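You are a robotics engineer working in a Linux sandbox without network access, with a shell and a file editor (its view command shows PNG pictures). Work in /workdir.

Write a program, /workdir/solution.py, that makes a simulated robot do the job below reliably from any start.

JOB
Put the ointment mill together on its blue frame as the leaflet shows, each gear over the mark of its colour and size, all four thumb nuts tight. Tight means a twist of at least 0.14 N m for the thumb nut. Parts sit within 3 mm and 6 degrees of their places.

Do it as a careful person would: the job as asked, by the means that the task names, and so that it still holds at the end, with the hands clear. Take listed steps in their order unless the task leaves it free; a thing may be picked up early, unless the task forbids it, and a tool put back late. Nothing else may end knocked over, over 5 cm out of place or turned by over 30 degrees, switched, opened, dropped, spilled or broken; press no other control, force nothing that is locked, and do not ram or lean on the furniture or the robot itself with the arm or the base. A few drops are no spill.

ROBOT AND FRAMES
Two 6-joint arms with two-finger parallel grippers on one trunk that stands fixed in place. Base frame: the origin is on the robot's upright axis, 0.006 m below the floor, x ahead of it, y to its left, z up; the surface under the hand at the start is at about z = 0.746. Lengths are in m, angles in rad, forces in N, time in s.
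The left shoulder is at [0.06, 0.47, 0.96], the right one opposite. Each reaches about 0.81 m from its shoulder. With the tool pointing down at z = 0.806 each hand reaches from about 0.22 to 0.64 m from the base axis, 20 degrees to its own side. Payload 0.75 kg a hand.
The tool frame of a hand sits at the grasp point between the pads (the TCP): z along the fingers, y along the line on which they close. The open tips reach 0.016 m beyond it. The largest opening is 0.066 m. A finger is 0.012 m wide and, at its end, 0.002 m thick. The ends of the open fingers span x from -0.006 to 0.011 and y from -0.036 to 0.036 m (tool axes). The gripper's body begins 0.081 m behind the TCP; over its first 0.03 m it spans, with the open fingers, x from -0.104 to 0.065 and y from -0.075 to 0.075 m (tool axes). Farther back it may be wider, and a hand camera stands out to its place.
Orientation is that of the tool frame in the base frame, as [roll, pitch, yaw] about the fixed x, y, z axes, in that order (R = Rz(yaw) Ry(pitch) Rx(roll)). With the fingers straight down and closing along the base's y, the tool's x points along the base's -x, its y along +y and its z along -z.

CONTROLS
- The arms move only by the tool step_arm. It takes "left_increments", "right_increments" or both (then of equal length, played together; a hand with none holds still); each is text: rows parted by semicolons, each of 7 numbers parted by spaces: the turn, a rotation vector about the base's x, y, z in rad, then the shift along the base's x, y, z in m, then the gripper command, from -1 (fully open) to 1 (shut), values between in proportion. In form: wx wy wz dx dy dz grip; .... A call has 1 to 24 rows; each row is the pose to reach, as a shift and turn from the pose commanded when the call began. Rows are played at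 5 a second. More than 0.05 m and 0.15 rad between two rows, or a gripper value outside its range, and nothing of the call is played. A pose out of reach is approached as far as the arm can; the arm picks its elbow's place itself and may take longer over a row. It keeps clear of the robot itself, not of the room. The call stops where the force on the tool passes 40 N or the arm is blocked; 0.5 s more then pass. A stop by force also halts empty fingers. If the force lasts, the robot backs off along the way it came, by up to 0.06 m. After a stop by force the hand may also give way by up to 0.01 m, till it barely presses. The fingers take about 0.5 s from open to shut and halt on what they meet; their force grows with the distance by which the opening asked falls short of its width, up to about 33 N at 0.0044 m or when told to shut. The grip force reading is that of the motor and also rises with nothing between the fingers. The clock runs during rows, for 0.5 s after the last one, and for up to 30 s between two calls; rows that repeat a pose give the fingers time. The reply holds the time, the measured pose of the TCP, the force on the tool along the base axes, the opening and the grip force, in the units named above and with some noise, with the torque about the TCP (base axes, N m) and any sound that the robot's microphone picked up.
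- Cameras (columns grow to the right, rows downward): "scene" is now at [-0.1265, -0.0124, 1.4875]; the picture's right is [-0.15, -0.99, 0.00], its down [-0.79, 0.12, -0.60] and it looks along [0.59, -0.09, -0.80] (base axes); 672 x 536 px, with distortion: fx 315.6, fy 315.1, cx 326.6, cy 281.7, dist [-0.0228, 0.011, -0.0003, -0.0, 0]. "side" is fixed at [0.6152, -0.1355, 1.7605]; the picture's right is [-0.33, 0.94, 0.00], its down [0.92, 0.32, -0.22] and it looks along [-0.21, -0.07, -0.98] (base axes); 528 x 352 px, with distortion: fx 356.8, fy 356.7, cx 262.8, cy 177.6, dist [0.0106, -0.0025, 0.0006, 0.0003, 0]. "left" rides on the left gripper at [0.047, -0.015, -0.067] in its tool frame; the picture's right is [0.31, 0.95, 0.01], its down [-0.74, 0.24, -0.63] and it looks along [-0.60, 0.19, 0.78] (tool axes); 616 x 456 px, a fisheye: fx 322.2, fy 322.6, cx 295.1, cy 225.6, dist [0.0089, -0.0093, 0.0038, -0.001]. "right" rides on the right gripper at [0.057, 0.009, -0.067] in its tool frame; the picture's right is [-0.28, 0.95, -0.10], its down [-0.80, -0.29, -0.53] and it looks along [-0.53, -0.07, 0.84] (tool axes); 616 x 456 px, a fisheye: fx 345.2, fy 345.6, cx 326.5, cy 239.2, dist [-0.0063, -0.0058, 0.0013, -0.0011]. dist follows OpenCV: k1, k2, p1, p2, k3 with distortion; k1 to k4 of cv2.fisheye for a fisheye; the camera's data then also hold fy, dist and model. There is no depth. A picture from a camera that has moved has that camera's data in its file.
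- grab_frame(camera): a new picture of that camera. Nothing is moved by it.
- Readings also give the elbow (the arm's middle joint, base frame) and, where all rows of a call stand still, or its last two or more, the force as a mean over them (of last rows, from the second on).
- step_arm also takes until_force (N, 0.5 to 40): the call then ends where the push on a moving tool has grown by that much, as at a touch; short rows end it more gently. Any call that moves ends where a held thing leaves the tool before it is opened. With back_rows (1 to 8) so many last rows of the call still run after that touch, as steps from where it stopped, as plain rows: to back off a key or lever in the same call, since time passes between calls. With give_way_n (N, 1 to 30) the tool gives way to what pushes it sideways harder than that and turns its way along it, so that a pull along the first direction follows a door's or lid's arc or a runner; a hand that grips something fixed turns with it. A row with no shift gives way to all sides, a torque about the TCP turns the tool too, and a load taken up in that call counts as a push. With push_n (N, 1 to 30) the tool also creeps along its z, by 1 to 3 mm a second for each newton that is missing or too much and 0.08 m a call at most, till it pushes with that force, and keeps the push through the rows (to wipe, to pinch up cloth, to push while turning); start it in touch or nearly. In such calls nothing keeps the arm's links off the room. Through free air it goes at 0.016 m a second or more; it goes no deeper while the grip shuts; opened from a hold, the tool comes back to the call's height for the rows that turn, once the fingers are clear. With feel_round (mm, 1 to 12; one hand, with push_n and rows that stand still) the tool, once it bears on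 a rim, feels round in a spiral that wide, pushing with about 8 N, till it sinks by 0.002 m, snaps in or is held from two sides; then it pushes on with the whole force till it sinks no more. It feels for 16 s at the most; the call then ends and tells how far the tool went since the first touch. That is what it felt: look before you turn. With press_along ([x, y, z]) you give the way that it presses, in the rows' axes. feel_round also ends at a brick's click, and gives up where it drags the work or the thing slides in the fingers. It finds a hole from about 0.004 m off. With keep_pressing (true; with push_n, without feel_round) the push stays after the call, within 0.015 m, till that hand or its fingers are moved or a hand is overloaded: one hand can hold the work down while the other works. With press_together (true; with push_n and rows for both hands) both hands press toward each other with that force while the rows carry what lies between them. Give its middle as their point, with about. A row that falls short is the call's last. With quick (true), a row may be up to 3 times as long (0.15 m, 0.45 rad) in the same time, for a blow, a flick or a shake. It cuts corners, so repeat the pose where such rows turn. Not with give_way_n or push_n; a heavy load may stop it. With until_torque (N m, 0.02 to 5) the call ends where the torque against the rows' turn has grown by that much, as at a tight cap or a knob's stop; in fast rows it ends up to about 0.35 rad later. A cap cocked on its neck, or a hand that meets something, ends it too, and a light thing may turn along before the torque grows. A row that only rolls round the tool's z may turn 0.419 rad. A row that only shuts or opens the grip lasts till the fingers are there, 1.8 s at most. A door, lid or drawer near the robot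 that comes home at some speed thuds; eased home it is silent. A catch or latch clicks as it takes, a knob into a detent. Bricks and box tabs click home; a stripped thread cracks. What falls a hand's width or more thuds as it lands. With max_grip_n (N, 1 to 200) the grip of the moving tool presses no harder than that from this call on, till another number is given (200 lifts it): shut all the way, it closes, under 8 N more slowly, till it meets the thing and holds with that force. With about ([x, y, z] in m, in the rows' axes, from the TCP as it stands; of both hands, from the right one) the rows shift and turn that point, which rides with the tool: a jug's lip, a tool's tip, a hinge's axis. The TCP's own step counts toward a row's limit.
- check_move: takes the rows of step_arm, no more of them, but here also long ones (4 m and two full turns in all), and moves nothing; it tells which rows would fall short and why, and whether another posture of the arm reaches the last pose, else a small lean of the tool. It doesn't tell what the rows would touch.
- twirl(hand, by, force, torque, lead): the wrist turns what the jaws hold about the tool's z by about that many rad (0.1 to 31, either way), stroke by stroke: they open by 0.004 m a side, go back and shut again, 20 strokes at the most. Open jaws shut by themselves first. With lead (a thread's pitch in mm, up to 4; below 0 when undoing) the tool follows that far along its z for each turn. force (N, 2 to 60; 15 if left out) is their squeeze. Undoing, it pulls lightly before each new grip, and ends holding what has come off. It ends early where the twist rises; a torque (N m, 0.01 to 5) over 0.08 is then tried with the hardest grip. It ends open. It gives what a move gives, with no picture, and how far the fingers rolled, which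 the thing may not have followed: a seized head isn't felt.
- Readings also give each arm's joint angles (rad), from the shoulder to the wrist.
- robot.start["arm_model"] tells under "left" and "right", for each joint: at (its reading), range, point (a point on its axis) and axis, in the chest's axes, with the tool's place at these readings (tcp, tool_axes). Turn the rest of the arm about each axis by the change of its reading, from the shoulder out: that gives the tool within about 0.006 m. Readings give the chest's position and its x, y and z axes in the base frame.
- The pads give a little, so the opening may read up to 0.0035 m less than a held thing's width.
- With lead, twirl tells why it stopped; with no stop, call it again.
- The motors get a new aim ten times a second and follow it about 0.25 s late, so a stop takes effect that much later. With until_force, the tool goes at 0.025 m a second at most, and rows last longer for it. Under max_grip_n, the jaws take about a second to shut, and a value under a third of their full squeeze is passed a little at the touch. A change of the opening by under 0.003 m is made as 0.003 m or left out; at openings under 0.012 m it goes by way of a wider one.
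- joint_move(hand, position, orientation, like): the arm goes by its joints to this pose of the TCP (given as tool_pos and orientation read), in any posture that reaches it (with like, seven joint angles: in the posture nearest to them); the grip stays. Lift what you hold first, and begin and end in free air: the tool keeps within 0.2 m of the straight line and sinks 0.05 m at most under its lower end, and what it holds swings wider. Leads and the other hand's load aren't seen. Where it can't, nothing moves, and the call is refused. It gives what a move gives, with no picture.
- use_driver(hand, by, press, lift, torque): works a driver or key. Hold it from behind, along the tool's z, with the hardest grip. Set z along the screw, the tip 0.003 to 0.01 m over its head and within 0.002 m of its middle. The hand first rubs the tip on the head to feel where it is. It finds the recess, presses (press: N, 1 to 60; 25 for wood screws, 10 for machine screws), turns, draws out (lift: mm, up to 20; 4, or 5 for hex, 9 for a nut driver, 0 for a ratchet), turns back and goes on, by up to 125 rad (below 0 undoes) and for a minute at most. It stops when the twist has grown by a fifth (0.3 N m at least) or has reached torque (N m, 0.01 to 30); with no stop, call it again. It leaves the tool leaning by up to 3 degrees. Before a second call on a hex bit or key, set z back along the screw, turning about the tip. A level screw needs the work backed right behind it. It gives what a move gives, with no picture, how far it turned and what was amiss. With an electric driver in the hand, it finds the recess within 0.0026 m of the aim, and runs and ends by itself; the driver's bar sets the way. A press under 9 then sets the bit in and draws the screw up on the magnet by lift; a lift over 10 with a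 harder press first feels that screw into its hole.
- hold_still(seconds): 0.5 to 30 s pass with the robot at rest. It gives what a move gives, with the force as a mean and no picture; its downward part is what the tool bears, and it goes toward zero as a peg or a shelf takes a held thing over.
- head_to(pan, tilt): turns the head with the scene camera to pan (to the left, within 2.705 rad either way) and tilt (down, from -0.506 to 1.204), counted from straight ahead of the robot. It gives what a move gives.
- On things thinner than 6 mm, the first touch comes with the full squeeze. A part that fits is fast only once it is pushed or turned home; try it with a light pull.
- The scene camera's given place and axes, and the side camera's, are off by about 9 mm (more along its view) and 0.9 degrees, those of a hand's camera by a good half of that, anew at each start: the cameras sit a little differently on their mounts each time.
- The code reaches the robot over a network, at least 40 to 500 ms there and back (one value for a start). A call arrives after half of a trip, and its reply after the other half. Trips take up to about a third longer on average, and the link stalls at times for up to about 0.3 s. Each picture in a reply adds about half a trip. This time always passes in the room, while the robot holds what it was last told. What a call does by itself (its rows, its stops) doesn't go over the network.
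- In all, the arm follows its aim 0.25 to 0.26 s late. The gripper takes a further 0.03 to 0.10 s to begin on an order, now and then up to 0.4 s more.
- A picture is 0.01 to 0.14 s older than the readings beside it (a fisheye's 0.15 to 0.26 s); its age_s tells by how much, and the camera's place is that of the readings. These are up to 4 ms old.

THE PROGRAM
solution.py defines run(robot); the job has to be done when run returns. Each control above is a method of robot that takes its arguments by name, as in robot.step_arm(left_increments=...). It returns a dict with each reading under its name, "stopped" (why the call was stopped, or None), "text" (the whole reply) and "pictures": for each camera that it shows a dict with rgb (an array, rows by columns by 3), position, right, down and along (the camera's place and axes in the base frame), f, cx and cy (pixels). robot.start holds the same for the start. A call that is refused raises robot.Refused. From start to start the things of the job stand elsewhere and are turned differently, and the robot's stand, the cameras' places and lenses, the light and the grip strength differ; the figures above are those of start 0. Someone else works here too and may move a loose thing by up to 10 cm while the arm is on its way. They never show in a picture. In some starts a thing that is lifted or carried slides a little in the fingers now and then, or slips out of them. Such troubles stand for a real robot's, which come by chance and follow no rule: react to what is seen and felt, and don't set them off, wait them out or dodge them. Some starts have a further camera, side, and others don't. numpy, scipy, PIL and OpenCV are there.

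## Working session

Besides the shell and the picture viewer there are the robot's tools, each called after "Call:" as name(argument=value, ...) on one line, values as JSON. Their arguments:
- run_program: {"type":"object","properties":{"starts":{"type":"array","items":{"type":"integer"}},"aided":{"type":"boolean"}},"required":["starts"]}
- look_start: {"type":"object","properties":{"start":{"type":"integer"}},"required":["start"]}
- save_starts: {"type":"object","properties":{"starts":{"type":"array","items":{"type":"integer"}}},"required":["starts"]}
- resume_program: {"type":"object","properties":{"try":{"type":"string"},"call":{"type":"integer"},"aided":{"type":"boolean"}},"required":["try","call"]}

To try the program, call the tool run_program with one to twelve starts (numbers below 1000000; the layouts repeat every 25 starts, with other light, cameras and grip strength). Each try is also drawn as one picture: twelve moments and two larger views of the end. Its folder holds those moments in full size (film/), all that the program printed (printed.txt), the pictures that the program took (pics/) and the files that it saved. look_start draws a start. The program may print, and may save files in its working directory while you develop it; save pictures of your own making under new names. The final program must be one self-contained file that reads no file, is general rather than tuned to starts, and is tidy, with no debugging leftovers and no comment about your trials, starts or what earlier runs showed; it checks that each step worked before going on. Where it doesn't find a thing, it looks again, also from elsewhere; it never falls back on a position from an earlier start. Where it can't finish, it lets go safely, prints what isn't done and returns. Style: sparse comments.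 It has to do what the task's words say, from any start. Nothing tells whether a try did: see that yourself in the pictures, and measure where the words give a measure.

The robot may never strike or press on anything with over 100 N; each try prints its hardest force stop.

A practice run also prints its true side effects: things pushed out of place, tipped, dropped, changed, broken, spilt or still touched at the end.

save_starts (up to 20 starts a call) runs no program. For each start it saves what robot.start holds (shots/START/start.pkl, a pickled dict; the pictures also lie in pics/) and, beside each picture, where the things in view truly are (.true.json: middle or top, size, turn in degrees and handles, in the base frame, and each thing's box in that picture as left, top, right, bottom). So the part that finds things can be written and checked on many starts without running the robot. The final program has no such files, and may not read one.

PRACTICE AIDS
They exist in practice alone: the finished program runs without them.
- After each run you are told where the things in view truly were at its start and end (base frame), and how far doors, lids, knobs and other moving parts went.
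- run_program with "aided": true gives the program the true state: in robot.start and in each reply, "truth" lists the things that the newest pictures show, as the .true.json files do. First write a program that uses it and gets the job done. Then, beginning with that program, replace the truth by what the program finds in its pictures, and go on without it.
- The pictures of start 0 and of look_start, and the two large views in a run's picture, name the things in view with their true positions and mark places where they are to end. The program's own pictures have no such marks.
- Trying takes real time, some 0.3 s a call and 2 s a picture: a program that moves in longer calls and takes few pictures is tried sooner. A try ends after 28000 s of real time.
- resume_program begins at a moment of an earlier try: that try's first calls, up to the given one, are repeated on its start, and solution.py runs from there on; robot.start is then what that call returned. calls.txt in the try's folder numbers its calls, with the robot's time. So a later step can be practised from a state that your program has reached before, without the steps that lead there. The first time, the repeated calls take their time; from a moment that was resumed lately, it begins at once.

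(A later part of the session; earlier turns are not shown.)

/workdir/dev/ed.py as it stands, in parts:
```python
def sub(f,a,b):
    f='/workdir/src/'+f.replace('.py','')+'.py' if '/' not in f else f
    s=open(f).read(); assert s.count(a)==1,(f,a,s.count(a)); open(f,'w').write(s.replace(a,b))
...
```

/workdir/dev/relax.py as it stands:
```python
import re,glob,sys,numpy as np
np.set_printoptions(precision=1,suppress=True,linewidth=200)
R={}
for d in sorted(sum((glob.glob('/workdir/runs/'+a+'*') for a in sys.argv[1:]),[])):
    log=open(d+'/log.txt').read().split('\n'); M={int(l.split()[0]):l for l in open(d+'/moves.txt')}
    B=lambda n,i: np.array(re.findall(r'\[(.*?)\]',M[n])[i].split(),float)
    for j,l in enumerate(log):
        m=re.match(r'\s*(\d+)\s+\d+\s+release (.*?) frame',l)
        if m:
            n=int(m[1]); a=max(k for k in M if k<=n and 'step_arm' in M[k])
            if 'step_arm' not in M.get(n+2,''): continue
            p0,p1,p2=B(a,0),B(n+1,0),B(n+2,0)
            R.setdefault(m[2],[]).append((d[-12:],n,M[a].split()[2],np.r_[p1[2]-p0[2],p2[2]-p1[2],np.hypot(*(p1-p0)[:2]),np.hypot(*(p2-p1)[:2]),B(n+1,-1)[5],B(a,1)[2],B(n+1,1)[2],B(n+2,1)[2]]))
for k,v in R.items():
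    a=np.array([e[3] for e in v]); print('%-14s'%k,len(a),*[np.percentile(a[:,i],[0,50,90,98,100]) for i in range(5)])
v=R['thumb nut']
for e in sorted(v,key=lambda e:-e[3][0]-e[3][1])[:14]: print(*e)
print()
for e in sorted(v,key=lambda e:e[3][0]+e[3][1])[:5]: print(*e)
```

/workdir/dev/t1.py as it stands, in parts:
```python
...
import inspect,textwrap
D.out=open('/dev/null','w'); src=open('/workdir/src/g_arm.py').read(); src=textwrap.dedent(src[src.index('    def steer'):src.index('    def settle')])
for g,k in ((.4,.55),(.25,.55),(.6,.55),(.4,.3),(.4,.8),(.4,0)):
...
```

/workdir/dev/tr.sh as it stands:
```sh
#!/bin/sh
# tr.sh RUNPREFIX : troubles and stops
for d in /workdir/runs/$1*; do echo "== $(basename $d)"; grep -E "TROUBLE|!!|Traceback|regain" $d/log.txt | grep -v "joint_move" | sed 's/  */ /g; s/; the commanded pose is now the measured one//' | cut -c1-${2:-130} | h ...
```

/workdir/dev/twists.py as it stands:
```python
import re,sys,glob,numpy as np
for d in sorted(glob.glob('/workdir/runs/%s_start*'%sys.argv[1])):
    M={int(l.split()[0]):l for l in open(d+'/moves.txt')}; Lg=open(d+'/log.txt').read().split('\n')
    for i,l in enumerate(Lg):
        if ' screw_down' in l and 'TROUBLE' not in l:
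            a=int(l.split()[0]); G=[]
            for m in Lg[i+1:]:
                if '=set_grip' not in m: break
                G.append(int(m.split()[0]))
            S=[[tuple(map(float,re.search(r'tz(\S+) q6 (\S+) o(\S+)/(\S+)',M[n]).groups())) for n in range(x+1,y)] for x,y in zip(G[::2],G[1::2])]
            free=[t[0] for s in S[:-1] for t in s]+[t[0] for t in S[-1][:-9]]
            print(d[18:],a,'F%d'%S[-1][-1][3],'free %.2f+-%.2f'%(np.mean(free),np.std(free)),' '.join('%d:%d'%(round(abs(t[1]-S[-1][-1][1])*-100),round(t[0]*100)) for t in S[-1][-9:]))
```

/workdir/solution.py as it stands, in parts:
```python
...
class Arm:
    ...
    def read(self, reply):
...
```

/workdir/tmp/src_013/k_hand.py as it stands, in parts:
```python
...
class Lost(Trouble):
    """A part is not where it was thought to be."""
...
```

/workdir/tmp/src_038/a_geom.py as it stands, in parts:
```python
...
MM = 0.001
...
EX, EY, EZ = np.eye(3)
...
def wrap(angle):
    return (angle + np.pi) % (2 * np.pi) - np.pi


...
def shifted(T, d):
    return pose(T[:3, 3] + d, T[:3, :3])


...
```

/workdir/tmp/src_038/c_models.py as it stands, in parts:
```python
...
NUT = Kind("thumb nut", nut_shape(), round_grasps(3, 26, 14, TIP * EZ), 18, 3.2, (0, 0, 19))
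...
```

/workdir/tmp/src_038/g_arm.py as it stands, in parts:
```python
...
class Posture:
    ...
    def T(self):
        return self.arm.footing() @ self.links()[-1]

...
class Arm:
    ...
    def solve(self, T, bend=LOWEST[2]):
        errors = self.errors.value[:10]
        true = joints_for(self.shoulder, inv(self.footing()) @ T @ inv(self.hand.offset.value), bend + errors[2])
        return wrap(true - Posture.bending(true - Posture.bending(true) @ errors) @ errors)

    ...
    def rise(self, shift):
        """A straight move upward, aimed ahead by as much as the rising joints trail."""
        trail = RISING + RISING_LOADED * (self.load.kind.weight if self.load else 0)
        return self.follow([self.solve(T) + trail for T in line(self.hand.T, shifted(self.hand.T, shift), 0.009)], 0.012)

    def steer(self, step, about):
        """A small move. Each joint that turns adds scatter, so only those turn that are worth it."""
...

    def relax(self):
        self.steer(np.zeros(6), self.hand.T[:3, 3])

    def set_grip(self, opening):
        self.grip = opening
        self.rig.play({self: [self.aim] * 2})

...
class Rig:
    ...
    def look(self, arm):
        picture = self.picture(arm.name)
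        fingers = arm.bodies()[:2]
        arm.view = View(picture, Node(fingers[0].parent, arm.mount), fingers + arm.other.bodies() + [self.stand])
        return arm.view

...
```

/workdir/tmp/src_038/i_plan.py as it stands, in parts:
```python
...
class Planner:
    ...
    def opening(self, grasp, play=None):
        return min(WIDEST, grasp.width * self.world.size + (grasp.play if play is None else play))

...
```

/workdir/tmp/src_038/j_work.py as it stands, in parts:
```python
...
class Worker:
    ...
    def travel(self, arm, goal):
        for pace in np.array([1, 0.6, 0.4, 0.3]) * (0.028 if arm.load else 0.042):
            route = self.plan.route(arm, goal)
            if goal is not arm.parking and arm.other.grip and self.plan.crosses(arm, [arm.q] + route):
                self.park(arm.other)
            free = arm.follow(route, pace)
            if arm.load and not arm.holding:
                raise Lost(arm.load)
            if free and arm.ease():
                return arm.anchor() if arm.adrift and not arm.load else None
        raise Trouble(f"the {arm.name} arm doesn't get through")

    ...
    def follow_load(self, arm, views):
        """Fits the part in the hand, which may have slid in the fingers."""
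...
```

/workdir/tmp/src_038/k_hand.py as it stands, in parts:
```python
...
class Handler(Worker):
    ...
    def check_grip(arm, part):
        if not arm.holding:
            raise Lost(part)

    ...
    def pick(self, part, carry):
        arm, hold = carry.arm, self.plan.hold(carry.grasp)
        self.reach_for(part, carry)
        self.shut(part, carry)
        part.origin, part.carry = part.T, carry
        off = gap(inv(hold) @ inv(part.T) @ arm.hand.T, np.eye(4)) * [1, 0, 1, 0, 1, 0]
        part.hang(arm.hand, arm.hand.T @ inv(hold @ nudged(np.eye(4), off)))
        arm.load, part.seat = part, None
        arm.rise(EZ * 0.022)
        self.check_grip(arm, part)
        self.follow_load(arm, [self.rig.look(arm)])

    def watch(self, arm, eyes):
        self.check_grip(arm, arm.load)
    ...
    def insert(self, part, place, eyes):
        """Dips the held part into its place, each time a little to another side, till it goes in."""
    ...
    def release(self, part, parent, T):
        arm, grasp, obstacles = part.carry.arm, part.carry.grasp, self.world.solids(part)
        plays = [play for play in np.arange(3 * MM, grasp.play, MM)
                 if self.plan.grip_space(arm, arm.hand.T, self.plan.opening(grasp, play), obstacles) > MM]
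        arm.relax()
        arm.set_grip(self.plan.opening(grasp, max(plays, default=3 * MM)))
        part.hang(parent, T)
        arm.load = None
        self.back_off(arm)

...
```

```bash
cd /workdir && python3 - <<'E'
import sys; sys.path.insert(0,'dev')
from ed import sub
sub('src/g_arm.py','''    def relax(self):
        self.steer(np.zeros(6), self.hand.T[:3, 3])
''','''    def relax(self, lower=0.0):
        """Takes the strain off the joints, except that the aim stays so much lower."""
        self.bias = self.bias + wrap(self.solve(shifted(self.hand.T, -EZ * lower)) - self.solve(self.hand.T))
        self.steer(np.zeros(6), self.hand.T[:3, 3])
''')
sub('src/k_hand.py','''        arm.relax()
        arm.set_grip(self.plan.opening(grasp, max(plays''','''        # A nut sits only a little way on its stud, so the hand must not spring up with it.
        arm.relax(4 * MM if part.kind is NUT else 0.0)
        arm.set_grip(self.plan.opening(grasp, max(plays''')
E
python3 dev/fake.py "[0]" 2>&1 | tail -3; awk '$1>=498 && $1<=760' runs/038_start274/log.txt | sed 's/  */ /g' | grep -E "=find|TROUB|pick|!!|set_down|fit_in|regain|slow" | cut -c1-150 | head -40
```

```text
0 [6, 6] [ 305. -120.  746.]@-90 ['pot'] [305.3 -90.  746. ]@-90 [-62.2  19.8] gap 30 [] sim 894 cpu 58
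 501 702 fit_in guard (-87,31,12,180)
 502 703 !! step_arm stopped in row 1 (right hand): the held thing left the tool; the commanded pose is now the measured one
 507 722 TROUBLE travel the guard is not where it was
 509 729 regain guard
 532 774 =find guard
 551 810 =find guard
 551 810 slow find 10.35
 561 841 =find guard
 580 877 =find guard
 580 877 slow find 10.68
 580 877 pick guard <right c0.2 lean8 drop0>
 597 906 fit_in guard (-87,31,12,180)
 645 980 =find guard
 645 980 slow find 35.76
 664 1044 =find guard
 664 1044 slow find 45.11
 674 1094 =find guard
 674 1094 slow find 36.31
 684 1140 =find guard
 684 1140 slow find 23.70
 694 1184 =find guard
 694 1184 slow find 27.76
 705 1235 =find guard
 705 1235 slow find 33.43
 715 1283 =find guard
 715 1283 slow find 41.65
 725 1332 =find guard
 725 1332 slow find 40.60
 735 1379 =find guard
 735 1379 slow find 39.48
 745 1428 =find guard [ 614.5 -421.4 731.9]@107
 745 1428 slow find 41.53
 745 1428 pick guard <right c0.2 lean8 drop0>
 760 1475 fit_in guard (87,31,12,0)
```

```bash
cd /workdir && awk '$1>=497 && $1<=509' runs/038_start274/moves.txt | sed 's/  */ /g' | cut -c1-150; awk '$1>=495 && $1<=512' runs/038_start274/log.txt | sed 's/  */ /g' | cut -c1-150; sed -n 264,315p src/g_arm.py; grep -h "left the tool" runs/0[23]*/log.txt | wc -l; for f in $(grep -l "left the tool" runs/0[23]*/log.txt); do echo $(basename $(dirname $f)) $(grep -A1 "left the tool" $f | sed 's/  */ /g' | awk '{print $1,$3,$4,$6}' | tr '\n' ';'); done | cut -c1-200
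```

```text
497 step_arm r [ 612.6 -416.7 847.2] F[-10. -0.3 2.1] tz-0.05 q6 -0.21 o25.2/0 d[ -2.3 6.1 4.7 0.7 -0.1 -9.6 232.4]
498 step_arm r [ 613.6 -417. 847.3] F[-1.9 0.4 2.8] tz-0.03 q6 -0.21 o5.2/32 d[ 0. 0. 0. 0. 0. 0. 1000.]
499 step_arm r [ 613.2 -417. 864.8] F[ 2.3 0.8 -7.6] tz-0.06 q6 -0.21 o6.0/0 d[ 3.1 -29. 2.1 2.2 0.7 38. 1000. ]
500 hold_still 
502 step_arm l [282.3 143.2 908.5] F[-2.2 1. -0.2] tz0.15 q6 -1.21 o62.4/0 d[ 940.3 238.8 910.4 44.9 316.6 147.7 -897.1]
503 step_arm l [ 324.8 448.3 1059.7] F[ 1.3 -1.3 -6.1] tz0.01 q6 0.07 o62.4/0 d[ 920.2 186.8 889.6 42.2 308.8 155. -897.1]
504 joint_move l [ 324.9 451.1 1059.8] F[ 5.7 -0.3 2.6] tz0.01 q6 0.07 o62.4/0
505 step_arm r [ 404.9 -89.7 1040.5] F[-11.2 -13.4 -7. ] tz0.05 q6 0.78 o0.0/24 d[ -59. 52. -194.2 -211.3 327. 171.7 1000. ]
506 step_arm r [325.8 14.8 986.8] F[ -9.6 -18.1 -5. ] tz0.02 q6 1.10 o0.0/24 d[ -13.5 -13.5 -78.7 -78.4 104. -56.1 1000. ]
507 step_arm r [326.9 14.9 914.8] F[ 9.4 18.4 0.5] tz0.00 q6 1.12 o0.0/24 d[ -0.4 0. -12.6 0.8 1.8 -60. 1000. ]
508 step_arm r [326.8 14.7 914.3] F[ 9.1 18.7 1.1] tz-0.03 q6 1.13 o13.0/0 d[ 0. 0. 0. 0. 0. 0. 596.]
509 step_arm r [331.5 15.5 978.6] F[ -9.2 -17.3 -4.7] tz0.02 q6 1.11 o13.0/0 d[ -0.3 -26.3 10. 2.9 1.3 54. 596. ]
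 495 696 =settle True 4 [-0.7 0.6 -1.1 -0. 0.4 0.2] b [ -1 -22 -8 2 0 -1] q3 0.91
 496 697 =settle False 1 [-1.1 0.4 1.5 -0.1 1.1 -0.1] b [ -1 -22 -6 2 -5 -2] q3 0.90
 497 698 =settle True 1 [-0.4 0.2 -0.6 -0.2 1.3 -0.1] b [ -1 -21 -8 2 -5 -4] q3 0.91
 497 698 =settle True 0 [-0.4 0.2 -0.6 -0.2 1.3 -0.1] b [ -1 -21 -8 2 -5 -4] q3 0.91
 498 699 =set_grip right 0.00 5.20
 501 702 =track guard 0.00 ['0.49/71'] moved [-0. -0. 0. -0. -0. -0.] 
 501 702 =track guard 0.56 ['0.61/79'] moved [ 5.1 2.8 -21.7 -0. 0.2 -0.4] 
 501 702 fit_in guard (-87,31,12,180)
 502 703 !! step_arm stopped in row 1 (right hand): the held thing left the tool; the commanded pose is now the measured one
 504 708 =travel left [ 330. 450. 1060.]@0 [ 0.3 -0.7 1. -0. 0.9 -0.2]
 507 722 TROUBLE travel the guard is not where it was
 507 722 recover the guard is not where it was
 507 722 let_go left
 507 722 let_go right
 508 723 =set_grip right 13.33 13.00
 509 729 regain guard
 512 736 =travel right [ 330. -450. 1060.]@0 [-0.3 0.5 1.8 -0.2 0.8 0.1]


class Rig:
    """The robot's controls and cameras."""

    def __init__(self, robot, belief):
        self.robot, self.belief, self.head, self.still = robot, belief, None, True
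        self.arms, self.stand = [Arm(self, name) for name in HANDS], Body("stand", STAND, None, np.eye(4))
        self.arms[0].other, self.arms[1].other = self.arms[::-1]

    def call(self, control, **arguments):
        try:
            reply = getattr(self.robot, control)(**arguments)
        except self.robot.Refused as refusal:
            raise Trouble(f"{control} was refused: {refusal}") from refusal
        self.still = control == "hold_still"
        for arm in self.arms:
            arm.read(reply)
        return reply

    def play(self, moves):
        """One call of step_arm through some postures for each arm; false where it was stopped."""
        stopped = self.call("step_arm", **{f"{arm.name}_increments": arm.rows(way) for arm, way in moves.items()})["stopped"]
        for arm in self.arms if stopped else moves:
            arm.moved(moves.get(arm, []), stopped)
        return not stopped

    def picture(self, camera, reply=None):
        if reply is None or camera not in reply["pictures"]:
            if not self.still:
                self.call("hold_still", seconds=0.5)
            reply = self.robot.grab_frame(camera=camera)
        return reply["pictures"][camera]

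    def look(self, arm):
        picture = self.picture(arm.name)
        fingers = arm.bodies()[:2]
        arm.view = View(picture, Node(fingers[0].parent, arm.mount), fingers + arm.other.bodies() + [self.stand])
        return arm.view

    def turn_head(self, pan, tilt):
        self.call("head_to", pan=pan, tilt=tilt)
        self.head = None

    def overview(self):
        picture = self.picture("scene")
        self.head = self.head or Node(None, camera_pose(picture))
        return View(picture, self.head, [body for arm in self.arms for body in arm.bodies()] + [self.stand])


30
021_start14 232 !! step_arm in;232 TROUBLE travel feed;
023_start0 524 !! step_arm in;524 TROUBLE pick chute;
024_start17 394 !! step_arm in;394 TROUBLE travel chute;
024_start18 797 !! step_arm in;797 TROUBLE screw_down right;-- ;811 !! step_arm in;811 TROUBLE screw_down right;-- ;826 !! step_arm in;826 TROUBLE screw_down right;-- ;845 !! step_arm in;845 TROUBLE s
025_start1 255 !! step_arm in;257 =set_grip left 31.20;
025_start20 384 !! step_arm in;386 =set_grip left 31.00;389 !! step_arm in;390 =set_grip right 31.00;
025_start6 366 !! step_arm in;367 =set_grip right 12.90;
026_start18 1206 !! step_arm in;1206 TROUBLE pick hopper;
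026_start2 650 !! step_arm in;650 TROUBLE travel chute;-- ;795 !! step_arm in;795 TROUBLE travel guard;
027_start204 210 !! step_arm in;210 TROUBLE travel drive;
027_start206 597 !! step_arm in;597 TROUBLE travel clamp;
028_start211 732 !! step_arm thud;732 TROUBLE settle right;
028_start229 572 !! step_arm in;572 TROUBLE travel guard;-- ;906 !! step_arm in;906 TROUBLE travel thumb;
030_start228 691 !! step_arm in;691 TROUBLE travel clamp;
031_start236 227 !! step_arm in;227 TROUBLE travel feed;
037_start265 636 !! step_arm in;636 TROUBLE travel clamp;
038_start269 637 !! step_arm in;637 TROUBLE travel clamp;
038_start274 502 !! step_arm in;504 =travel left 330.;
```

```bash
cd /workdir && python3 - <<'E'
import sys; sys.path.insert(0,'dev')
from ed import sub
sub('src/j_work.py','''            if arm.load and not arm.holding:
                raise Lost(arm.load)
            if free''','''            for either in self.arms:
                if either.load and not either.holding:
                    raise Lost(either.load)
            if free''')
sub('src/k_hand.py','''        arm.rise(EZ * 0.022)
        self.check_grip(arm, part)
        self.follow_load(arm, [self.rig.look(arm)])
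''','''        arm.rise(EZ * 0.022)
        view = self.rig.look(arm)
        self.check_grip(arm, part)
        self.follow_load(arm, [view])
''')
E
python3 dev/fake.py "[0]" 2>&1 | tail -3; cp -r src tmp/src_039; dev/mk.sh s1
```

```text
0 [6, 6] [ 305. -120.  746.]@-90 ['pot'] [305.3 -90.  746. ]@-90 [-62.2  19.8] gap 30 [] sim 894 cpu 57
```

Call:
run_program(starts=[275,276,277,278,279,280,281,282])

```text
start 275: the program ran to its end; ended at 1895 s after 1215 calls; force stops 2, the hardest at 40 N; side effects: none; picture: runs/039_start275/film.png
truly, at the start (base frame, m): mill frame middle [0.499, -0.168, 0.81], turned -109.0 degrees; drive roller middle [0.61, 0.077, 0.784], turned -94.0 degrees; feed roller middle [0.492, 0.092, 0.783], turned -94.0 degrees; outlet roller middle [0.55, 0.074, 0.786], turned -94.0 degrees; clamp bar middle [0.595, -0.354, 0.756], turned -94.0 degrees; gear guard middle [0.57, -0.433, 0.803], turned -94.0 degrees; clamp bar middle [0.544, -0.391, 0.756], turned -91.0 degrees; gear guard middle [0.526, -0.488, 0.803], turned 89.0 degrees; hopper middle [0.319, -0.372, 0.766], turned -107.0 degrees; outlet chute middle [0.413, -0.332, 0.78], turned -3.0 degrees; catch pot middle [0.305, -0.049, 0.761], turned -65.0 degrees; thumb nut middle [0.312, 0.01, 0.753], turned -159.0 degrees; thumb nut middle [0.425, 0.018, 0.753], turned 169.0 degrees; thumb nut middle [0.334, 0.055, 0.753], turned -168.0 degrees; thumb nut middle [0.421, 0.107, 0.753], turned -163.0 degrees; roller cradle middle [0.55, 0.081, 0.759], turned -94.0 degrees
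truly, at the end (base frame, m): mill frame middle [0.305, -0.09, 0.81], turned -95.0 degrees; drive roller middle [0.334, -0.093, 0.828], turned -95.0 degrees; feed roller middle [0.371, -0.087, 0.827], turned -95.0 degrees; outlet roller middle [0.299, -0.098, 0.83], turned -95.0 degrees; clamp bar middle [0.329, -0.151, 0.863], turned -95.0 degrees; gear guard middle [0.329, -0.175, 0.815], turned -95.0 degrees; clamp bar middle [0.34, -0.033, 0.863], turned -95.0 degrees; gear guard middle [0.342, -0.009, 0.815], turned 85.0 degrees; hopper middle [0.352, -0.093, 0.867], turned -95.0 degrees; outlet chute middle [0.259, -0.086, 0.792], turned -95.0 degrees; catch pot middle [0.223, -0.082, 0.772], turned -120.0 degrees; thumb nut middle [0.396, -0.157, 0.872], turned -17.0 degrees; thumb nut middle [0.264, -0.146, 0.872], turned -87.0 degrees; thumb nut middle [0.406, -0.039, 0.872], turned -170.0 degrees; thumb nut middle [0.274, -0.028, 0.872], turned -161.0 degrees; epidermis block middle [0.416, -0.554, 0.755], turned -43.0 degrees
The mill is together and its four thumb nuts are tight.
calls 1215 wall 2695 cpu 222 MB 532

start 276: the program ran to its end; ended at 1565 s after 1117 calls; force stops 2, the hardest at 40 N; side effects: none; picture: runs/039_start276/film.png
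truly, at the start (base frame, m): mill frame middle [0.504, -0.148, 0.799], turned -98.0 degrees; drive roller middle [0.674, 0.094, 0.774], turned -102.0 degrees; feed roller middle [0.563, 0.125, 0.774], turned -102.0 degrees; outlet roller middle [0.617, 0.099, 0.776], turned -102.0 degrees; clamp bar middle [0.598, -0.314, 0.747], turned -82.0 degrees; gear guard middle [0.545, -0.446, 0.793], turned -100.0 degrees; clamp bar middle [0.613, -0.38, 0.747], turned -77.0 degrees; gear guard middle [0.592, -0.518, 0.793], turned 73.0 degrees; hopper middle [0.283, -0.289, 0.757], turned -87.0 degrees; outlet chute middle [0.438, -0.338, 0.771], turned 9.0 degrees; catch pot middle [0.357, -0.073, 0.752], turned -90.0 degrees; thumb nut middle [0.392, 0.158, 0.745], turned 166.0 degrees; thumb nut middle [0.338, 0.069, 0.745], turned -143.0 degrees; thumb nut middle [0.397, 0.096, 0.745], turned 167.0 degrees; thumb nut middle [0.421, 0.04, 0.745], turned 140.0 degrees; epidermis block middle [0.372, -0.532, 0.746], turned -111.0 degrees
truly, at the end (base frame, m): mill frame middle [0.329, -0.091, 0.799], turned -92.0 degrees; drive roller middle [0.358, -0.093, 0.817], turned -92.0 degrees; feed roller middle [0.393, -0.085, 0.816], turned -92.0 degrees; outlet roller middle [0.323, -0.098, 0.819], turned -92.0 degrees; clamp bar middle [0.356, -0.149, 0.851], turned -93.0 degrees; gear guard middle [0.355, -0.172, 0.804], turned -92.0 degrees; clamp bar middle [0.361, -0.034, 0.851], turned -93.0 degrees; gear guard middle [0.362, -0.012, 0.804], turned 88.0 degrees; hopper middle [0.375, -0.092, 0.855], turned -92.0 degrees; outlet chute middle [0.284, -0.089, 0.782], turned -92.0 degrees; catch pot middle [0.249, -0.088, 0.763], turned 178.0 degrees; thumb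 nut middle [0.292, -0.147, 0.86], turned -114.0 degrees; thumb nut middle [0.296, -0.032, 0.86], turned -115.0 degrees; thumb nut middle [0.419, -0.152, 0.86], turned -142.0 degrees; thumb nut middle [0.424, -0.037, 0.86], turned 105.0 degrees; epidermis block middle [0.372, -0.532, 0.746], turned -111.0 degrees
The mill is together and its four thumb nuts are tight.
calls 1117 wall 2323 cpu 242 MB 518

start 277: the program ran to its end; ended at 2234 s after 1328 calls; force stops 0; side effects: none; picture: runs/039_start277/film.png
truly, at the start (base frame, m): mill frame middle [0.608, -0.069, 0.796], turned -88.0 degrees; drive roller middle [0.692, 0.149, 0.771], turned 91.0 degrees; feed roller middle [0.576, 0.154, 0.77], turned -89.0 degrees; outlet roller middle [0.634, 0.141, 0.772], turned -90.0 degrees; clamp bar middle [0.58, -0.22, 0.743], turned -88.0 degrees; gear guard middle [0.576, -0.305, 0.79], turned -101.0 degrees; clamp bar middle [0.508, -0.255, 0.743], turned -89.0 degrees; gear guard middle [0.669, -0.391, 0.79], turned 84.0 degrees; hopper middle [0.381, -0.259, 0.753], turned -88.0 degrees; outlet chute middle [0.383, -0.141, 0.767], turned -10.0 degrees; catch pot middle [0.477, 0.152, 0.748], turned -104.0 degrees; thumb nut middle [0.315, 0.213, 0.741], turned -168.0 degrees; thumb nut middle [0.454, 0.239, 0.741], turned 148.0 degrees; thumb nut middle [0.391, 0.127, 0.741], turned -160.0 degrees; thumb nut middle [0.512, 0.224, 0.741], turned 155.0 degrees; roller cradle middle [0.634, 0.148, 0.747], turned -89.0 degrees
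truly, at the end (base frame, m): mill frame middle [0.305, -0.028, 0.796], turned -91.0 degrees; drive roller middle [0.334, -0.03, 0.814], turned -91.0 degrees; feed roller middle [0.369, -0.023, 0.813], turned -91.0 degrees; outlet roller middle [0.299, -0.034, 0.815], turned -91.0 degrees; clamp bar middle [0.336, 0.03, 0.848], turned -91.0 degrees; gear guard middle [0.332, -0.11, 0.801], turned -91.0 degrees; clamp bar middle [0.333, -0.086, 0.848], turned -91.0 degrees; gear guard middle [0.335, 0.052, 0.801], turned 89.0 degrees; hopper middle [0.352, -0.028, 0.852], turned -91.0 degrees; outlet chute middle [0.259, -0.027, 0.779], turned -91.0 degrees; catch pot middle [0.224, -0.027, 0.759], turned 104.0 degrees; thumb nut middle [0.268, -0.085, 0.857], turned 141.0 degrees; thumb nut middle [0.399, 0.028, 0.857], turned 82.0 degrees; thumb nut middle [0.271, 0.03, 0.857], turned -7.0 degrees; thumb nut middle [0.397, -0.088, 0.857], turned -46.0 degrees; epidermis block middle [0.442, -0.448, 0.742], turned -94.0 degrees
The mill is together and its four thumb nuts are tight.
calls 1328 wall 3169 cpu 284 MB 514

start 278: the program ran to its end; ended at 1916 s after 1286 calls; force stops 0; side effects: none; picture: runs/039_start278/film.png
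truly, at the start (base frame, m): mill frame middle [0.58, -0.146, 0.799], turned -97.0 degrees; drive roller middle [0.693, 0.117, 0.773], turned -80.0 degrees; feed roller middle [0.575, 0.104, 0.773], turned -80.0 degrees; outlet roller middle [0.636, 0.1, 0.775], turned -80.0 degrees; clamp bar middle [0.491, -0.27, 0.745], turned -105.0 degrees; gear guard middle [0.597, -0.386, 0.792], turned -86.0 degrees; clamp bar middle [0.596, -0.325, 0.745], turned -80.0 degrees; gear guard middle [0.611, -0.467, 0.792], turned 93.0 degrees; hopper middle [0.402, -0.365, 0.755], turned -103.0 degrees; outlet chute middle [0.321, -0.236, 0.77], turned -37.0 degrees; catch pot middle [0.392, 0.035, 0.75], turned -85.0 degrees; thumb nut middle [0.377, 0.149, 0.743], turned 155.0 degrees; thumb nut middle [0.422, 0.219, 0.743], turned 155.0 degrees; thumb nut middle [0.468, 0.177, 0.743], turned 151.0 degrees; thumb nut middle [0.439, 0.103, 0.743], turned 144.0 degrees; epidermis block middle [0.384, -0.495, 0.744], turned -90.0 degrees
truly, at the end (base frame, m): mill frame middle [0.302, -0.035, 0.799], turned -91.0 degrees; drive roller middle [0.332, -0.037, 0.817], turned -91.0 degrees; feed roller middle [0.367, -0.028, 0.816], turned -92.0 degrees; outlet roller middle [0.296, -0.041, 0.819], turned -91.0 degrees; clamp bar middle [0.33, -0.094, 0.851], turned -91.0 degrees; gear guard middle [0.33, -0.118, 0.804], turned -91.0 degrees; clamp bar middle [0.333, 0.024, 0.851], turned -91.0 degrees; gear guard middle [0.333, 0.047, 0.804], turned 89.0 degrees; hopper middle [0.349, -0.035, 0.856], turned -91.0 degrees; outlet chute middle [0.256, -0.034, 0.781], turned -93.0 degrees; catch pot middle [0.219, -0.033, 0.762], turned -156.0 degrees; thumb nut middle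 [0.267, 0.025, 0.861], turned -127.0 degrees; thumb nut middle [0.398, 0.022, 0.861], turned -75.0 degrees; thumb nut middle [0.395, -0.096, 0.861], turned 85.0 degrees; thumb nut middle [0.264, -0.093, 0.861], turned -19.0 degrees; epidermis block middle [0.384, -0.495, 0.744], turned -90.0 degrees
The mill is together and its four thumb nuts are tight.
calls 1286 wall 2814 cpu 245 MB 467

start 279: the program ran to its end; ended at 2246 s after 1294 calls; force stops 0; side effects: none; picture: runs/039_start279/film.png
truly, at the start (base frame, m): mill frame middle [0.524, -0.017, 0.803], turned -93.0 degrees; drive roller middle [0.667, 0.185, 0.776], turned -100.0 degrees; feed roller middle [0.547, 0.214, 0.776], turned -100.0 degrees; outlet roller middle [0.605, 0.188, 0.778], turned -100.0 degrees; clamp bar middle [0.564, -0.158, 0.747], turned -87.0 degrees; gear guard middle [0.585, -0.298, 0.797], turned -75.0 degrees; clamp bar middle [0.547, -0.219, 0.747], turned -79.0 degrees; gear guard middle [0.633, -0.343, 0.797], turned 95.0 degrees; hopper middle [0.351, -0.234, 0.757], turned -120.0 degrees; outlet chute middle [0.331, -0.08, 0.773], turned 16.0 degrees; catch pot middle [0.354, 0.101, 0.752], turned -124.0 degrees; thumb nut middle [0.293, 0.192, 0.744], turned 177.0 degrees; thumb nut middle [0.388, 0.286, 0.744], turned -133.0 degrees; thumb nut middle [0.329, 0.216, 0.744], turned -148.0 degrees; thumb nut middle [0.45, 0.173, 0.744], turned 153.0 degrees; roller cradle middle [0.607, 0.196, 0.751], turned -100.0 degrees
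truly, at the end (base frame, m): mill frame middle [0.307, -0.03, 0.803], turned -91.0 degrees; drive roller middle [0.338, -0.032, 0.822], turned -91.0 degrees; feed roller middle [0.375, -0.024, 0.822], turned -91.0 degrees; outlet roller middle [0.301, -0.036, 0.824], turned -91.0 degrees; clamp bar middle [0.337, -0.092, 0.859], turned -91.0 degrees; gear guard middle [0.336, -0.117, 0.809], turned -91.0 degrees; clamp bar middle [0.339, 0.032, 0.859], turned -91.0 degrees; gear guard middle [0.339, 0.056, 0.809], turned 89.0 degrees; hopper middle [0.357, -0.03, 0.863], turned -91.0 degrees; outlet chute middle [0.258, -0.028, 0.785], turned -91.0 degrees; catch pot middle [0.22, -0.029, 0.764], turned 104.0 degrees; thumb nut middle [0.27, 0.033, 0.869], turned 142.0 degrees; thumb nut middle [0.405, -0.094, 0.869], turned -4.0 degrees; thumb nut middle [0.268, -0.091, 0.869], turned 124.0 degrees; thumb nut middle [0.408, 0.03, 0.869], turned 93.0 degrees; fat block middle [0.423, -0.49, 0.753], turned -132.0 degrees
The mill is together and its four thumb nuts are tight.
calls 1294 wall 3175 cpu 239 MB 509

start 280: the program ran to its end; ended at 1941 s after 1171 calls; force stops 0; side effects: none; picture: runs/039_start280/film.png
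truly, at the start (base frame, m): mill frame middle [0.517, -0.033, 0.812], turned -86.0 degrees; drive roller middle [0.626, 0.208, 0.787], turned -93.0 degrees; feed roller middle [0.511, 0.22, 0.786], turned -93.0 degrees; outlet roller middle [0.568, 0.204, 0.789], turned -93.0 degrees; clamp bar middle [0.578, -0.191, 0.759], turned -94.0 degrees; gear guard middle [0.6, -0.292, 0.806], turned -85.0 degrees; clamp bar middle [0.609, -0.247, 0.759], turned -91.0 degrees; gear guard middle [0.653, -0.345, 0.806], turned 89.0 degrees; hopper middle [0.391, -0.27, 0.769], turned -70.0 degrees; outlet chute middle [0.447, -0.195, 0.783], turned 16.0 degrees; catch pot middle [0.347, 0.069, 0.764], turned -73.0 degrees; thumb nut middle [0.363, 0.315, 0.757], turned 168.0 degrees; thumb nut middle [0.416, 0.285, 0.757], turned 156.0 degrees; thumb nut middle [0.323, 0.153, 0.757], turned -137.0 degrees; thumb nut middle [0.394, 0.125, 0.757], turned -160.0 degrees; dermis block middle [0.423, -0.638, 0.767], turned -147.0 degrees
truly, at the end (base frame, m): mill frame middle [0.298, -0.031, 0.812], turned -89.0 degrees; drive roller middle [0.327, -0.031, 0.829], turned -89.0 degrees; feed roller middle [0.361, -0.023, 0.829], turned -89.0 degrees; outlet roller middle [0.293, -0.039, 0.831], turned -89.0 degrees; clamp bar middle [0.328, -0.088, 0.863], turned -89.0 degrees; gear guard middle [0.328, -0.111, 0.817], turned -89.0 degrees; clamp bar middle [0.326, 0.028, 0.863], turned -89.0 degrees; gear guard middle [0.325, 0.05, 0.817], turned 91.0 degrees; hopper middle [0.344, -0.03, 0.868], turned -89.0 degrees; outlet chute middle [0.252, -0.032, 0.795], turned -89.0 degrees; catch pot middle [0.217, -0.033, 0.776], turned 158.0 degrees; thumb nut middle [0.264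, -0.089, 0.873], turned 119.0 degrees; thumb nut middle [0.392, -0.087, 0.873], turned 147.0 degrees; thumb nut middle [0.389, 0.029, 0.873], turned 74.0 degrees; thumb nut middle [0.261, 0.026, 0.873], turned 29.0 degrees; epidermis block middle [0.432, -0.429, 0.759], turned -95.0 degrees
The mill is together and its four thumb nuts are tight.
calls 1171 wall 2843 cpu 233 MB 528

start 281: the program ran to its end; ended at 1888 s after 1359 calls; force stops 1, the hardest at 40 N; side effects: none; picture: runs/039_start281/film.png
truly, at the start (base frame, m): mill frame middle [0.56, -0.125, 0.802], turned -90.0 degrees; drive roller middle [0.662, 0.08, 0.777], turned -91.0 degrees; feed roller middle [0.547, 0.09, 0.777], turned -91.0 degrees; outlet roller middle [0.604, 0.075, 0.779], turned -91.0 degrees; clamp bar middle [0.612, -0.276, 0.75], turned -76.0 degrees; gear guard middle [0.576, -0.392, 0.796], turned -72.0 degrees; clamp bar middle [0.598, -0.326, 0.75], turned -80.0 degrees; gear guard middle [0.595, -0.45, 0.796], turned 101.0 degrees; hopper middle [0.405, -0.365, 0.759], turned -123.0 degrees; outlet chute middle [0.375, -0.233, 0.774], turned 2.0 degrees; catch pot middle [0.388, -0.031, 0.755], turned -93.0 degrees; thumb nut middle [0.521, 0.202, 0.747], turned 152.0 degrees; thumb nut middle [0.35, 0.125, 0.747], turned 175.0 degrees; thumb nut middle [0.405, 0.064, 0.747], turned 171.0 degrees; thumb nut middle [0.468, 0.12, 0.747], turned 174.0 degrees; epidermis block middle [0.498, -0.522, 0.749], turned -121.0 degrees
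truly, at the end (base frame, m): mill frame middle [0.311, -0.092, 0.802], turned -90.0 degrees; drive roller middle [0.34, -0.093, 0.82], turned -90.0 degrees; feed roller middle [0.374, -0.084, 0.819], turned -90.0 degrees; outlet roller middle [0.305, -0.098, 0.822], turned -89.0 degrees; clamp bar middle [0.341, -0.149, 0.854], turned -90.0 degrees; gear guard middle [0.341, -0.172, 0.807], turned -90.0 degrees; clamp bar middle [0.34, -0.034, 0.854], turned -90.0 degrees; gear guard middle [0.34, -0.011, 0.807], turned 90.0 degrees; hopper middle [0.358, -0.091, 0.858], turned -90.0 degrees; outlet chute middle [0.265, -0.092, 0.785], turned -91.0 degrees; catch pot middle [0.23, -0.093, 0.766], turned 97.0 degrees; thumb nut middle [0.404, -0.034, 0.863], turned -108.0 degrees; thumb nut middle [0.404, -0.149, 0.863], turned -86.0 degrees; thumb nut middle [0.276, -0.15, 0.863], turned 70.0 degrees; thumb nut middle [0.275, -0.035, 0.863], turned 15.0 degrees; epidermis block middle [0.498, -0.522, 0.749], turned -121.0 degrees
The mill is together and its four thumb nuts are tight.
calls 1359 wall 2740 cpu 236 MB 511

start 282: the program ran to its end; ended at 1633 s after 1133 calls; force stops 0; side effects: none; picture: runs/039_start282/film.png
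truly, at the start (base frame, m): mill frame middle [0.518, -0.072, 0.813], turned -94.0 degrees; drive roller middle [0.652, 0.138, 0.787], turned -81.0 degrees; feed roller middle [0.533, 0.125, 0.786], turned -81.0 degrees; outlet roller middle [0.594, 0.121, 0.789], turned -81.0 degrees; clamp bar middle [0.587, -0.205, 0.759], turned -87.0 degrees; gear guard middle [0.555, -0.356, 0.807], turned -96.0 degrees; clamp bar middle [0.589, -0.313, 0.759], turned -94.0 degrees; gear guard middle [0.602, -0.405, 0.807], turned 97.0 degrees; hopper middle [0.33, -0.367, 0.769], turned -92.0 degrees; outlet chute middle [0.386, -0.229, 0.784], turned 4.0 degrees; catch pot middle [0.362, -0.028, 0.764], turned -141.0 degrees; thumb nut middle [0.364, 0.178, 0.756], turned -154.0 degrees; thumb nut middle [0.388, 0.264, 0.756], turned 154.0 degrees; thumb nut middle [0.404, 0.169, 0.756], turned -171.0 degrees; thumb nut middle [0.473, 0.086, 0.756], turned 172.0 degrees; epidermis block middle [0.414, -0.435, 0.757], turned -49.0 degrees
truly, at the end (base frame, m): mill frame middle [0.309, -0.091, 0.813], turned -90.0 degrees; drive roller middle [0.339, -0.092, 0.831], turned -90.0 degrees; feed roller middle [0.375, -0.083, 0.831], turned -90.0 degrees; outlet roller middle [0.303, -0.099, 0.833], turned -90.0 degrees; clamp bar middle [0.339, -0.15, 0.866], turned -90.0 degrees; gear guard middle [0.339, -0.174, 0.818], turned -90.0 degrees; clamp bar middle [0.338, -0.03, 0.866], turned -90.0 degrees; gear guard middle [0.338, -0.007, 0.818], turned 90.0 degrees; hopper middle [0.357, -0.09, 0.871], turned -90.0 degrees; outlet chute middle [0.262, -0.091, 0.795], turned -90.0 degrees; catch pot middle [0.225, -0.092, 0.775], turned 129.0 degrees; thumb nut middle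 [0.272, -0.031, 0.876], turned 46.0 degrees; thumb nut middle [0.272, -0.151, 0.876], turned 158.0 degrees; thumb nut middle [0.405, -0.031, 0.876], turned -27.0 degrees; thumb nut middle [0.405, -0.15, 0.876], turned 112.0 degrees; epidermis block middle [0.414, -0.435, 0.757], turned -49.0 degrees
The mill is together and its four thumb nuts are tight.
calls 1133 wall 2458 cpu 224 MB 519
```

```bash
cd /workdir; dev/tr.sh 039 110 8; python3 dev/relax.py 039 | grep -E "thumb|start" | sed -n '1,4p;16,18p'; python3 dev/twists.py 037 038 039 2>&1 | tail -22 | cut -c1-140
```

```text
== 039_start275
 278 456 !! step_arm stopped in row 5 (left hand): the force on the tool passed its limit at 40 N (the reading
 283 465 !! step_arm stopped in row 5 (left hand): the force on the tool passed its limit at 40 N (the reading
== 039_start276
 143 249 !! step_arm stopped in row 2 (left hand): the force on the tool passed its limit at 40 N (the reading
 172 288 !! step_arm stopped in row 9 (left hand): the force on the tool passed its limit at 40 N (the reading
 367 549 TROUBLE sight the chute is not where it was
 367 549 regain chute
== 039_start277
 558 922 !! step_arm stopped in row 5 (right hand): the held thing left the tool
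 560 924 TROUBLE pick the guard is not where it was
 562 928 regain guard
1029 1710 TROUBLE pick the thumb nut is not where it was
1031 1714 regain thumb nut
== 039_start278
 67 148 TROUBLE sight the thumb nut is not where it was
 68 150 regain thumb nut
== 039_start279
== 039_start280
 879 1436 TROUBLE sight the thumb nut is not where it was
 879 1436 regain thumb nut
== 039_start281
 357 516 TROUBLE fit_in the feed roller doesn't sit right
 426 618 !! step_arm stopped in row 4 (right hand): the force on the tool passed its limit at 40 N (the readin
 426 618 TROUBLE settle the right hand can't get to its place
== 039_start282
thumb nut      32 [-0.6 -0.1  0.1  0.1  0.1] [-3.6  0.   0.3  0.8  0.8] [0.  0.1 0.2 0.3 0.4] [0.1 0.6 1.4 1.7 1.9] [-4.2  8.8 11.4 14.5 16.2]
039_start279 937 l [ 0.1  0.8  0.2  1.2  8.   4.2 -4.6  0.5]
039_start277 815 l [-0.1  0.8  0.1  1.6 11.4  4.   0.5  1.3]
039_start276 782 l [ 0.1  0.2  0.   1.1 10.7  5.7  4.4  2.1]
039_start277 1074 l [ 0.1 -3.6  0.1  0.5  7.4 10.9 -1.6  1.7]
039_start279 818 l [ 0.  -2.9  0.1  1.4 10.6  7.2  3.3  0.8]
039_start279 1051 l [ 0.1 -3.   0.1  0.5  8.5 11.9  6.2  2. ]
start1011 750 F33 free 0.01+-0.04 -19:16 -9:33 0:33
start1011 863 F33 free 0.02+-0.02 -45:10 -8:27 0:57
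start1011 1006 F33 free 0.01+-0.04 -46:2 -9:29 0:51
start1011 1118 F33 free 0.02+-0.03 -19:15 -9:25 0:32
start264 878 F33 free 0.03+-0.03 -288:3 -248:11 -208:5 -168:3 -128:0 -88:3 -49:9 -11:24 0:29
start264 990 F33 free 0.04+-0.03 -258:1 -218:5 -178:3 -138:4 -97:6 -58:11 -19:19 -9:25 0:29
start264 1096 F33 free 0.01+-0.03 -256:6 -215:6 -175:-1 -135:1 -95:4 -55:2 -17:28 -7:29 0:46
start264 1200 F33 free 0.04+-0.03 -288:5 -248:6 -208:1 -168:2 -128:-1 -88:7 -48:7 -10:30 0:27
start265 765 F33 free 0.02+-0.03 -58:11 -19:20 -9:22 0:26
start265 874 F33 free 0.03+-0.03 -57:4 -19:15 -9:25 0:34
start265 990 F33 free 0.05+-0.06 -18:14 -9:28 0:37
start265 1107 F33 free 0.03+-0.04 -47:6 -10:28 0:35
start7 749 F29 free 0.03+-0.03 -258:8 -217:7 -177:8 -137:5 -97:4 -57:2 -19:22 -10:31 0:27
start7 862 F29 free 0.03+-0.03 -257:4 -217:6 -177:1 -138:2 -97:2 -57:5 -19:15 -9:25 0:28
start7 966 F29 free 0.02+-0.03 -255:0 -215:-1 -175:2 -135:-1 -95:-3 -55:4 -18:21 -8:30 0:36
start7 1073 F28 free 0.05+-0.04 -257:4 -216:3 -176:-2 -136:2 -96:3 -57:6 -18:21 -9:28 0:30
```

```bash
cd /workdir && awk '$1>=335 && $1<=470' runs/039_start281/log.txt | sed 's/  */ /g' | grep -E "sink|misfit|TROUB|!!|pick|release|set_down|fit_in" | cut -c1-140 | head -40; awk '$1>=347 && $1<=355' runs/039_start281/moves.txt | sed 's/  */ /g' | cut -c1-150
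```

```text
 348 507 =sink 4 [-0.4 1.5 13.9 -0. 0.1 -0.2]
 351 508 misfit feed roller 0.58 [-1.2 -0.8 -0.5 -0.1 0. -0. ]
 351 508 release feed roller frame [368.7 -93. 816.4]@-90
 357 516 misfit feed roller 3.21 [-0.7 1.5 8.5 -1.4 -0. -0.2]
 357 516 TROUBLE fit_in the feed roller doesn't sit right
 358 522 misfit feed roller 3.21 [-0.7 1.5 8.5 -1.4 -0. -0.2]
 358 522 pick feed roller <right c1.6 lean43 drop2>
 376 561 fit_in feed roller (0,68,82,0)
 396 586 =sink 8 [ 1.2 -0.1 7.3 0. 0.8 0. ]
 410 601 =sink 8 [ 0.9 0.8 6.9 -0.1 1.1 0.2]
 425 617 =sink 10 [ 0.8 -0.2 6. 0.3 0.7 -0. ]
 426 618 !! step_arm stopped in row 4 (right hand): the force on the tool passed its limit at 40 N (the readings are from after the stop); t
 426 618 TROUBLE settle the right hand can't get to its place
 426 618 set_down feed roller [371.2 -90.5 825. ]@-90
 435 631 =sink 5 [-1.2 0.1 -1.9 0.1 -0.1 -0.2]
 435 631 release feed roller . [370. -90.5 825. ]@-90
 441 643 misfit feed roller 1.11 [-0.3 1.4 2.6 -0.8 -0.4 0.5]
 441 643 pick feed roller <right c2.1 lean43 drop0>
 458 674 fit_in feed roller (0,68,82,0)
347 step_arm l [375.1 -89.1 848.9] F[-2.8 3.6 0. ] tz0.00 q6 -0.81 o32.6/32 d[ 3. -0.6 0.7 0.4 0.2 -4.1 1000. ]
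348 step_arm l [374.9 -87.7 843.8] F[-10.1 15. -1.5] tz0.09 q6 -0.82 o32.6/32 d[ -0.3 -1.8 -1. 0.1 0. -2.8 1000. ]
349 hold_still 
352 step_arm l [374.2 -87.9 843.8] F[ 6.1 -7.8 -3.5] tz-0.02 q6 -0.82 o32.6/32 d[ -11. -9.1 -1.9 0.1 0.3 9.1 1000. ]
353 step_arm l [376. -87.6 844.2] F[ 4.5 -5.5 -2.4] tz-0.02 q6 -0.82 o36.6/1 d[ 0. 0. 0. 0. 0. 0. -101.5]
354 step_arm l [380.3 -87.6 875.2] F[ 3.3 -4.4 -6.9] tz0.11 q6 -0.77 o36.6/0 d[ -0.3 -9. 0.2 7.4 1.8 42.7 -101.5]
355 hold_still 
```

```bash
cd /workdir && cat src/*.py > solution.py && cp solution.py tmp/final_039.py && python3 -m py_compile solution.py && diff tmp/final_033.py solution.py | grep '^>' ; python3 - <<'E'
import ast,re,collections
s=open('/workdir/solution.py').read(); t=ast.parse(s)
words=collections.Counter(re.findall(r'[A-Za-z_]\w*',s))
names=[n.name for n in ast.walk(t) if isinstance(n,(ast.FunctionDef,ast.ClassDef))]+[n.id for n in ast.walk(t) if isinstance(n,ast.Name) and isinstance(n.ctx,ast.Store)]+[n.attr for n in ast.walk(t) if isinstance(n,ast.Attribute) and isinstance(n.ctx,ast.Store)]
print('once:',sorted({n for n in names if words[n]==1}))
print('lines',s.count('\n'),'longest',max(map(len,s.split('\n'))),'prints',s.count('print('),'open',len(re.findall(r'\bopen\(|imread|pickle|truth',s)))
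print([l.strip() for l in s.split('\n') if re.search(r'(#|""").*\b(start \d|trial runs?|runs?|debug|TODO|earlier)\b',l)])
E
head -22 solution.py
```

```text
> COLOURS = (((178, 0.12, 0), (238, 1, 9)), ((36, 0.38, 0.3), (66, 1, 9)), ((-20, 0.35, 0), (20, 1, 9)),
>         self.glare = cv2.blur(self.rgb.min(2), (5, 5)) > 246
>         # Where a channel is overexposed, a colour looks paler than it is.
>         richer = np.where(smooth.max(2, keepdims=True) > 250, hsv * np.float32([1, 2.5, 1]), hsv).clip(max=(360, 1, 9))
>         paints = np.array([cv2.inRange(hsv, *limits) | cv2.inRange(richer, *limits) for limits in np.array(COLOURS)]) > 0
>             shares.append(weights)
>     # Where the picture is overexposed, a missing edge says little.
>     due = [np.maximum(w, s.weights * (1 - 0.75 * s.view.glare[s.view.cell(s.pixels)])) for s, w in zip(sightings, shares)]
>     return step, information, np.concatenate(shares).sum() / np.concatenate(due).sum()
>     def relax(self, lower=0.0):
>         """Takes the strain off the joints, except that the aim stays so much lower."""
>         self.bias = self.bias + wrap(self.solve(shifted(self.hand.T, -EZ * lower)) - self.solve(self.hand.T))
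>         result = score + (0.22 * self.hole_contrast(part, views) if kind is BAR else 0), part.T
>             cross = np.array([(0, y, 12), (0, y - 7, 12), (0, y + 7, 12), (-6, y, 12), (6, y, 12)]) * MM
>             if solid.local(view.eye)[2] > 0.05 and view.sees(solid.world(cross), hiding).all():
>                 shades = np.array([view.colours(solid.world(cross + 2 * MM * knot)).mean(1) for knot in KNOTS])
>                 ratios.append(min(shades[:, 0] / shades[:, 1:].min(1)))
>             for either in self.arms:
>                 if either.load and not either.holding:
>                     raise Lost(either.load)
>         view = self.rig.look(arm)
>         self.follow_load(arm, [view])
>         # A nut sits only a little way on its stud, so the hand must not spring up with it.
>         arm.relax(4 * MM if part.kind is NUT else 0.0)
once: ['run']
lines 2564 longest 125 prints 2 open 0
['"""For each direction, how many pixels it is to the nearest edge that runs that way."""']
"""Assembles the ointment mill: fits 3D models of the parts to the pictures and steers each part home by sight."""
import contextlib
import copy
import itertools
from collections import namedtuple

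import cv2
import numpy as np
from scipy.spatial import ConvexHull
from scipy.spatial.transform import Rotation

MM = 0.001
DEG = np.pi / 180
EX, EY, EZ = np.eye(3)
HANDS = ("left", "right")


class Trouble(Exception):
    """A step did not work; `part` is one whose place is in doubt after that."""

    def __init__(self, text, part=None):
        super().__init__(text)
```

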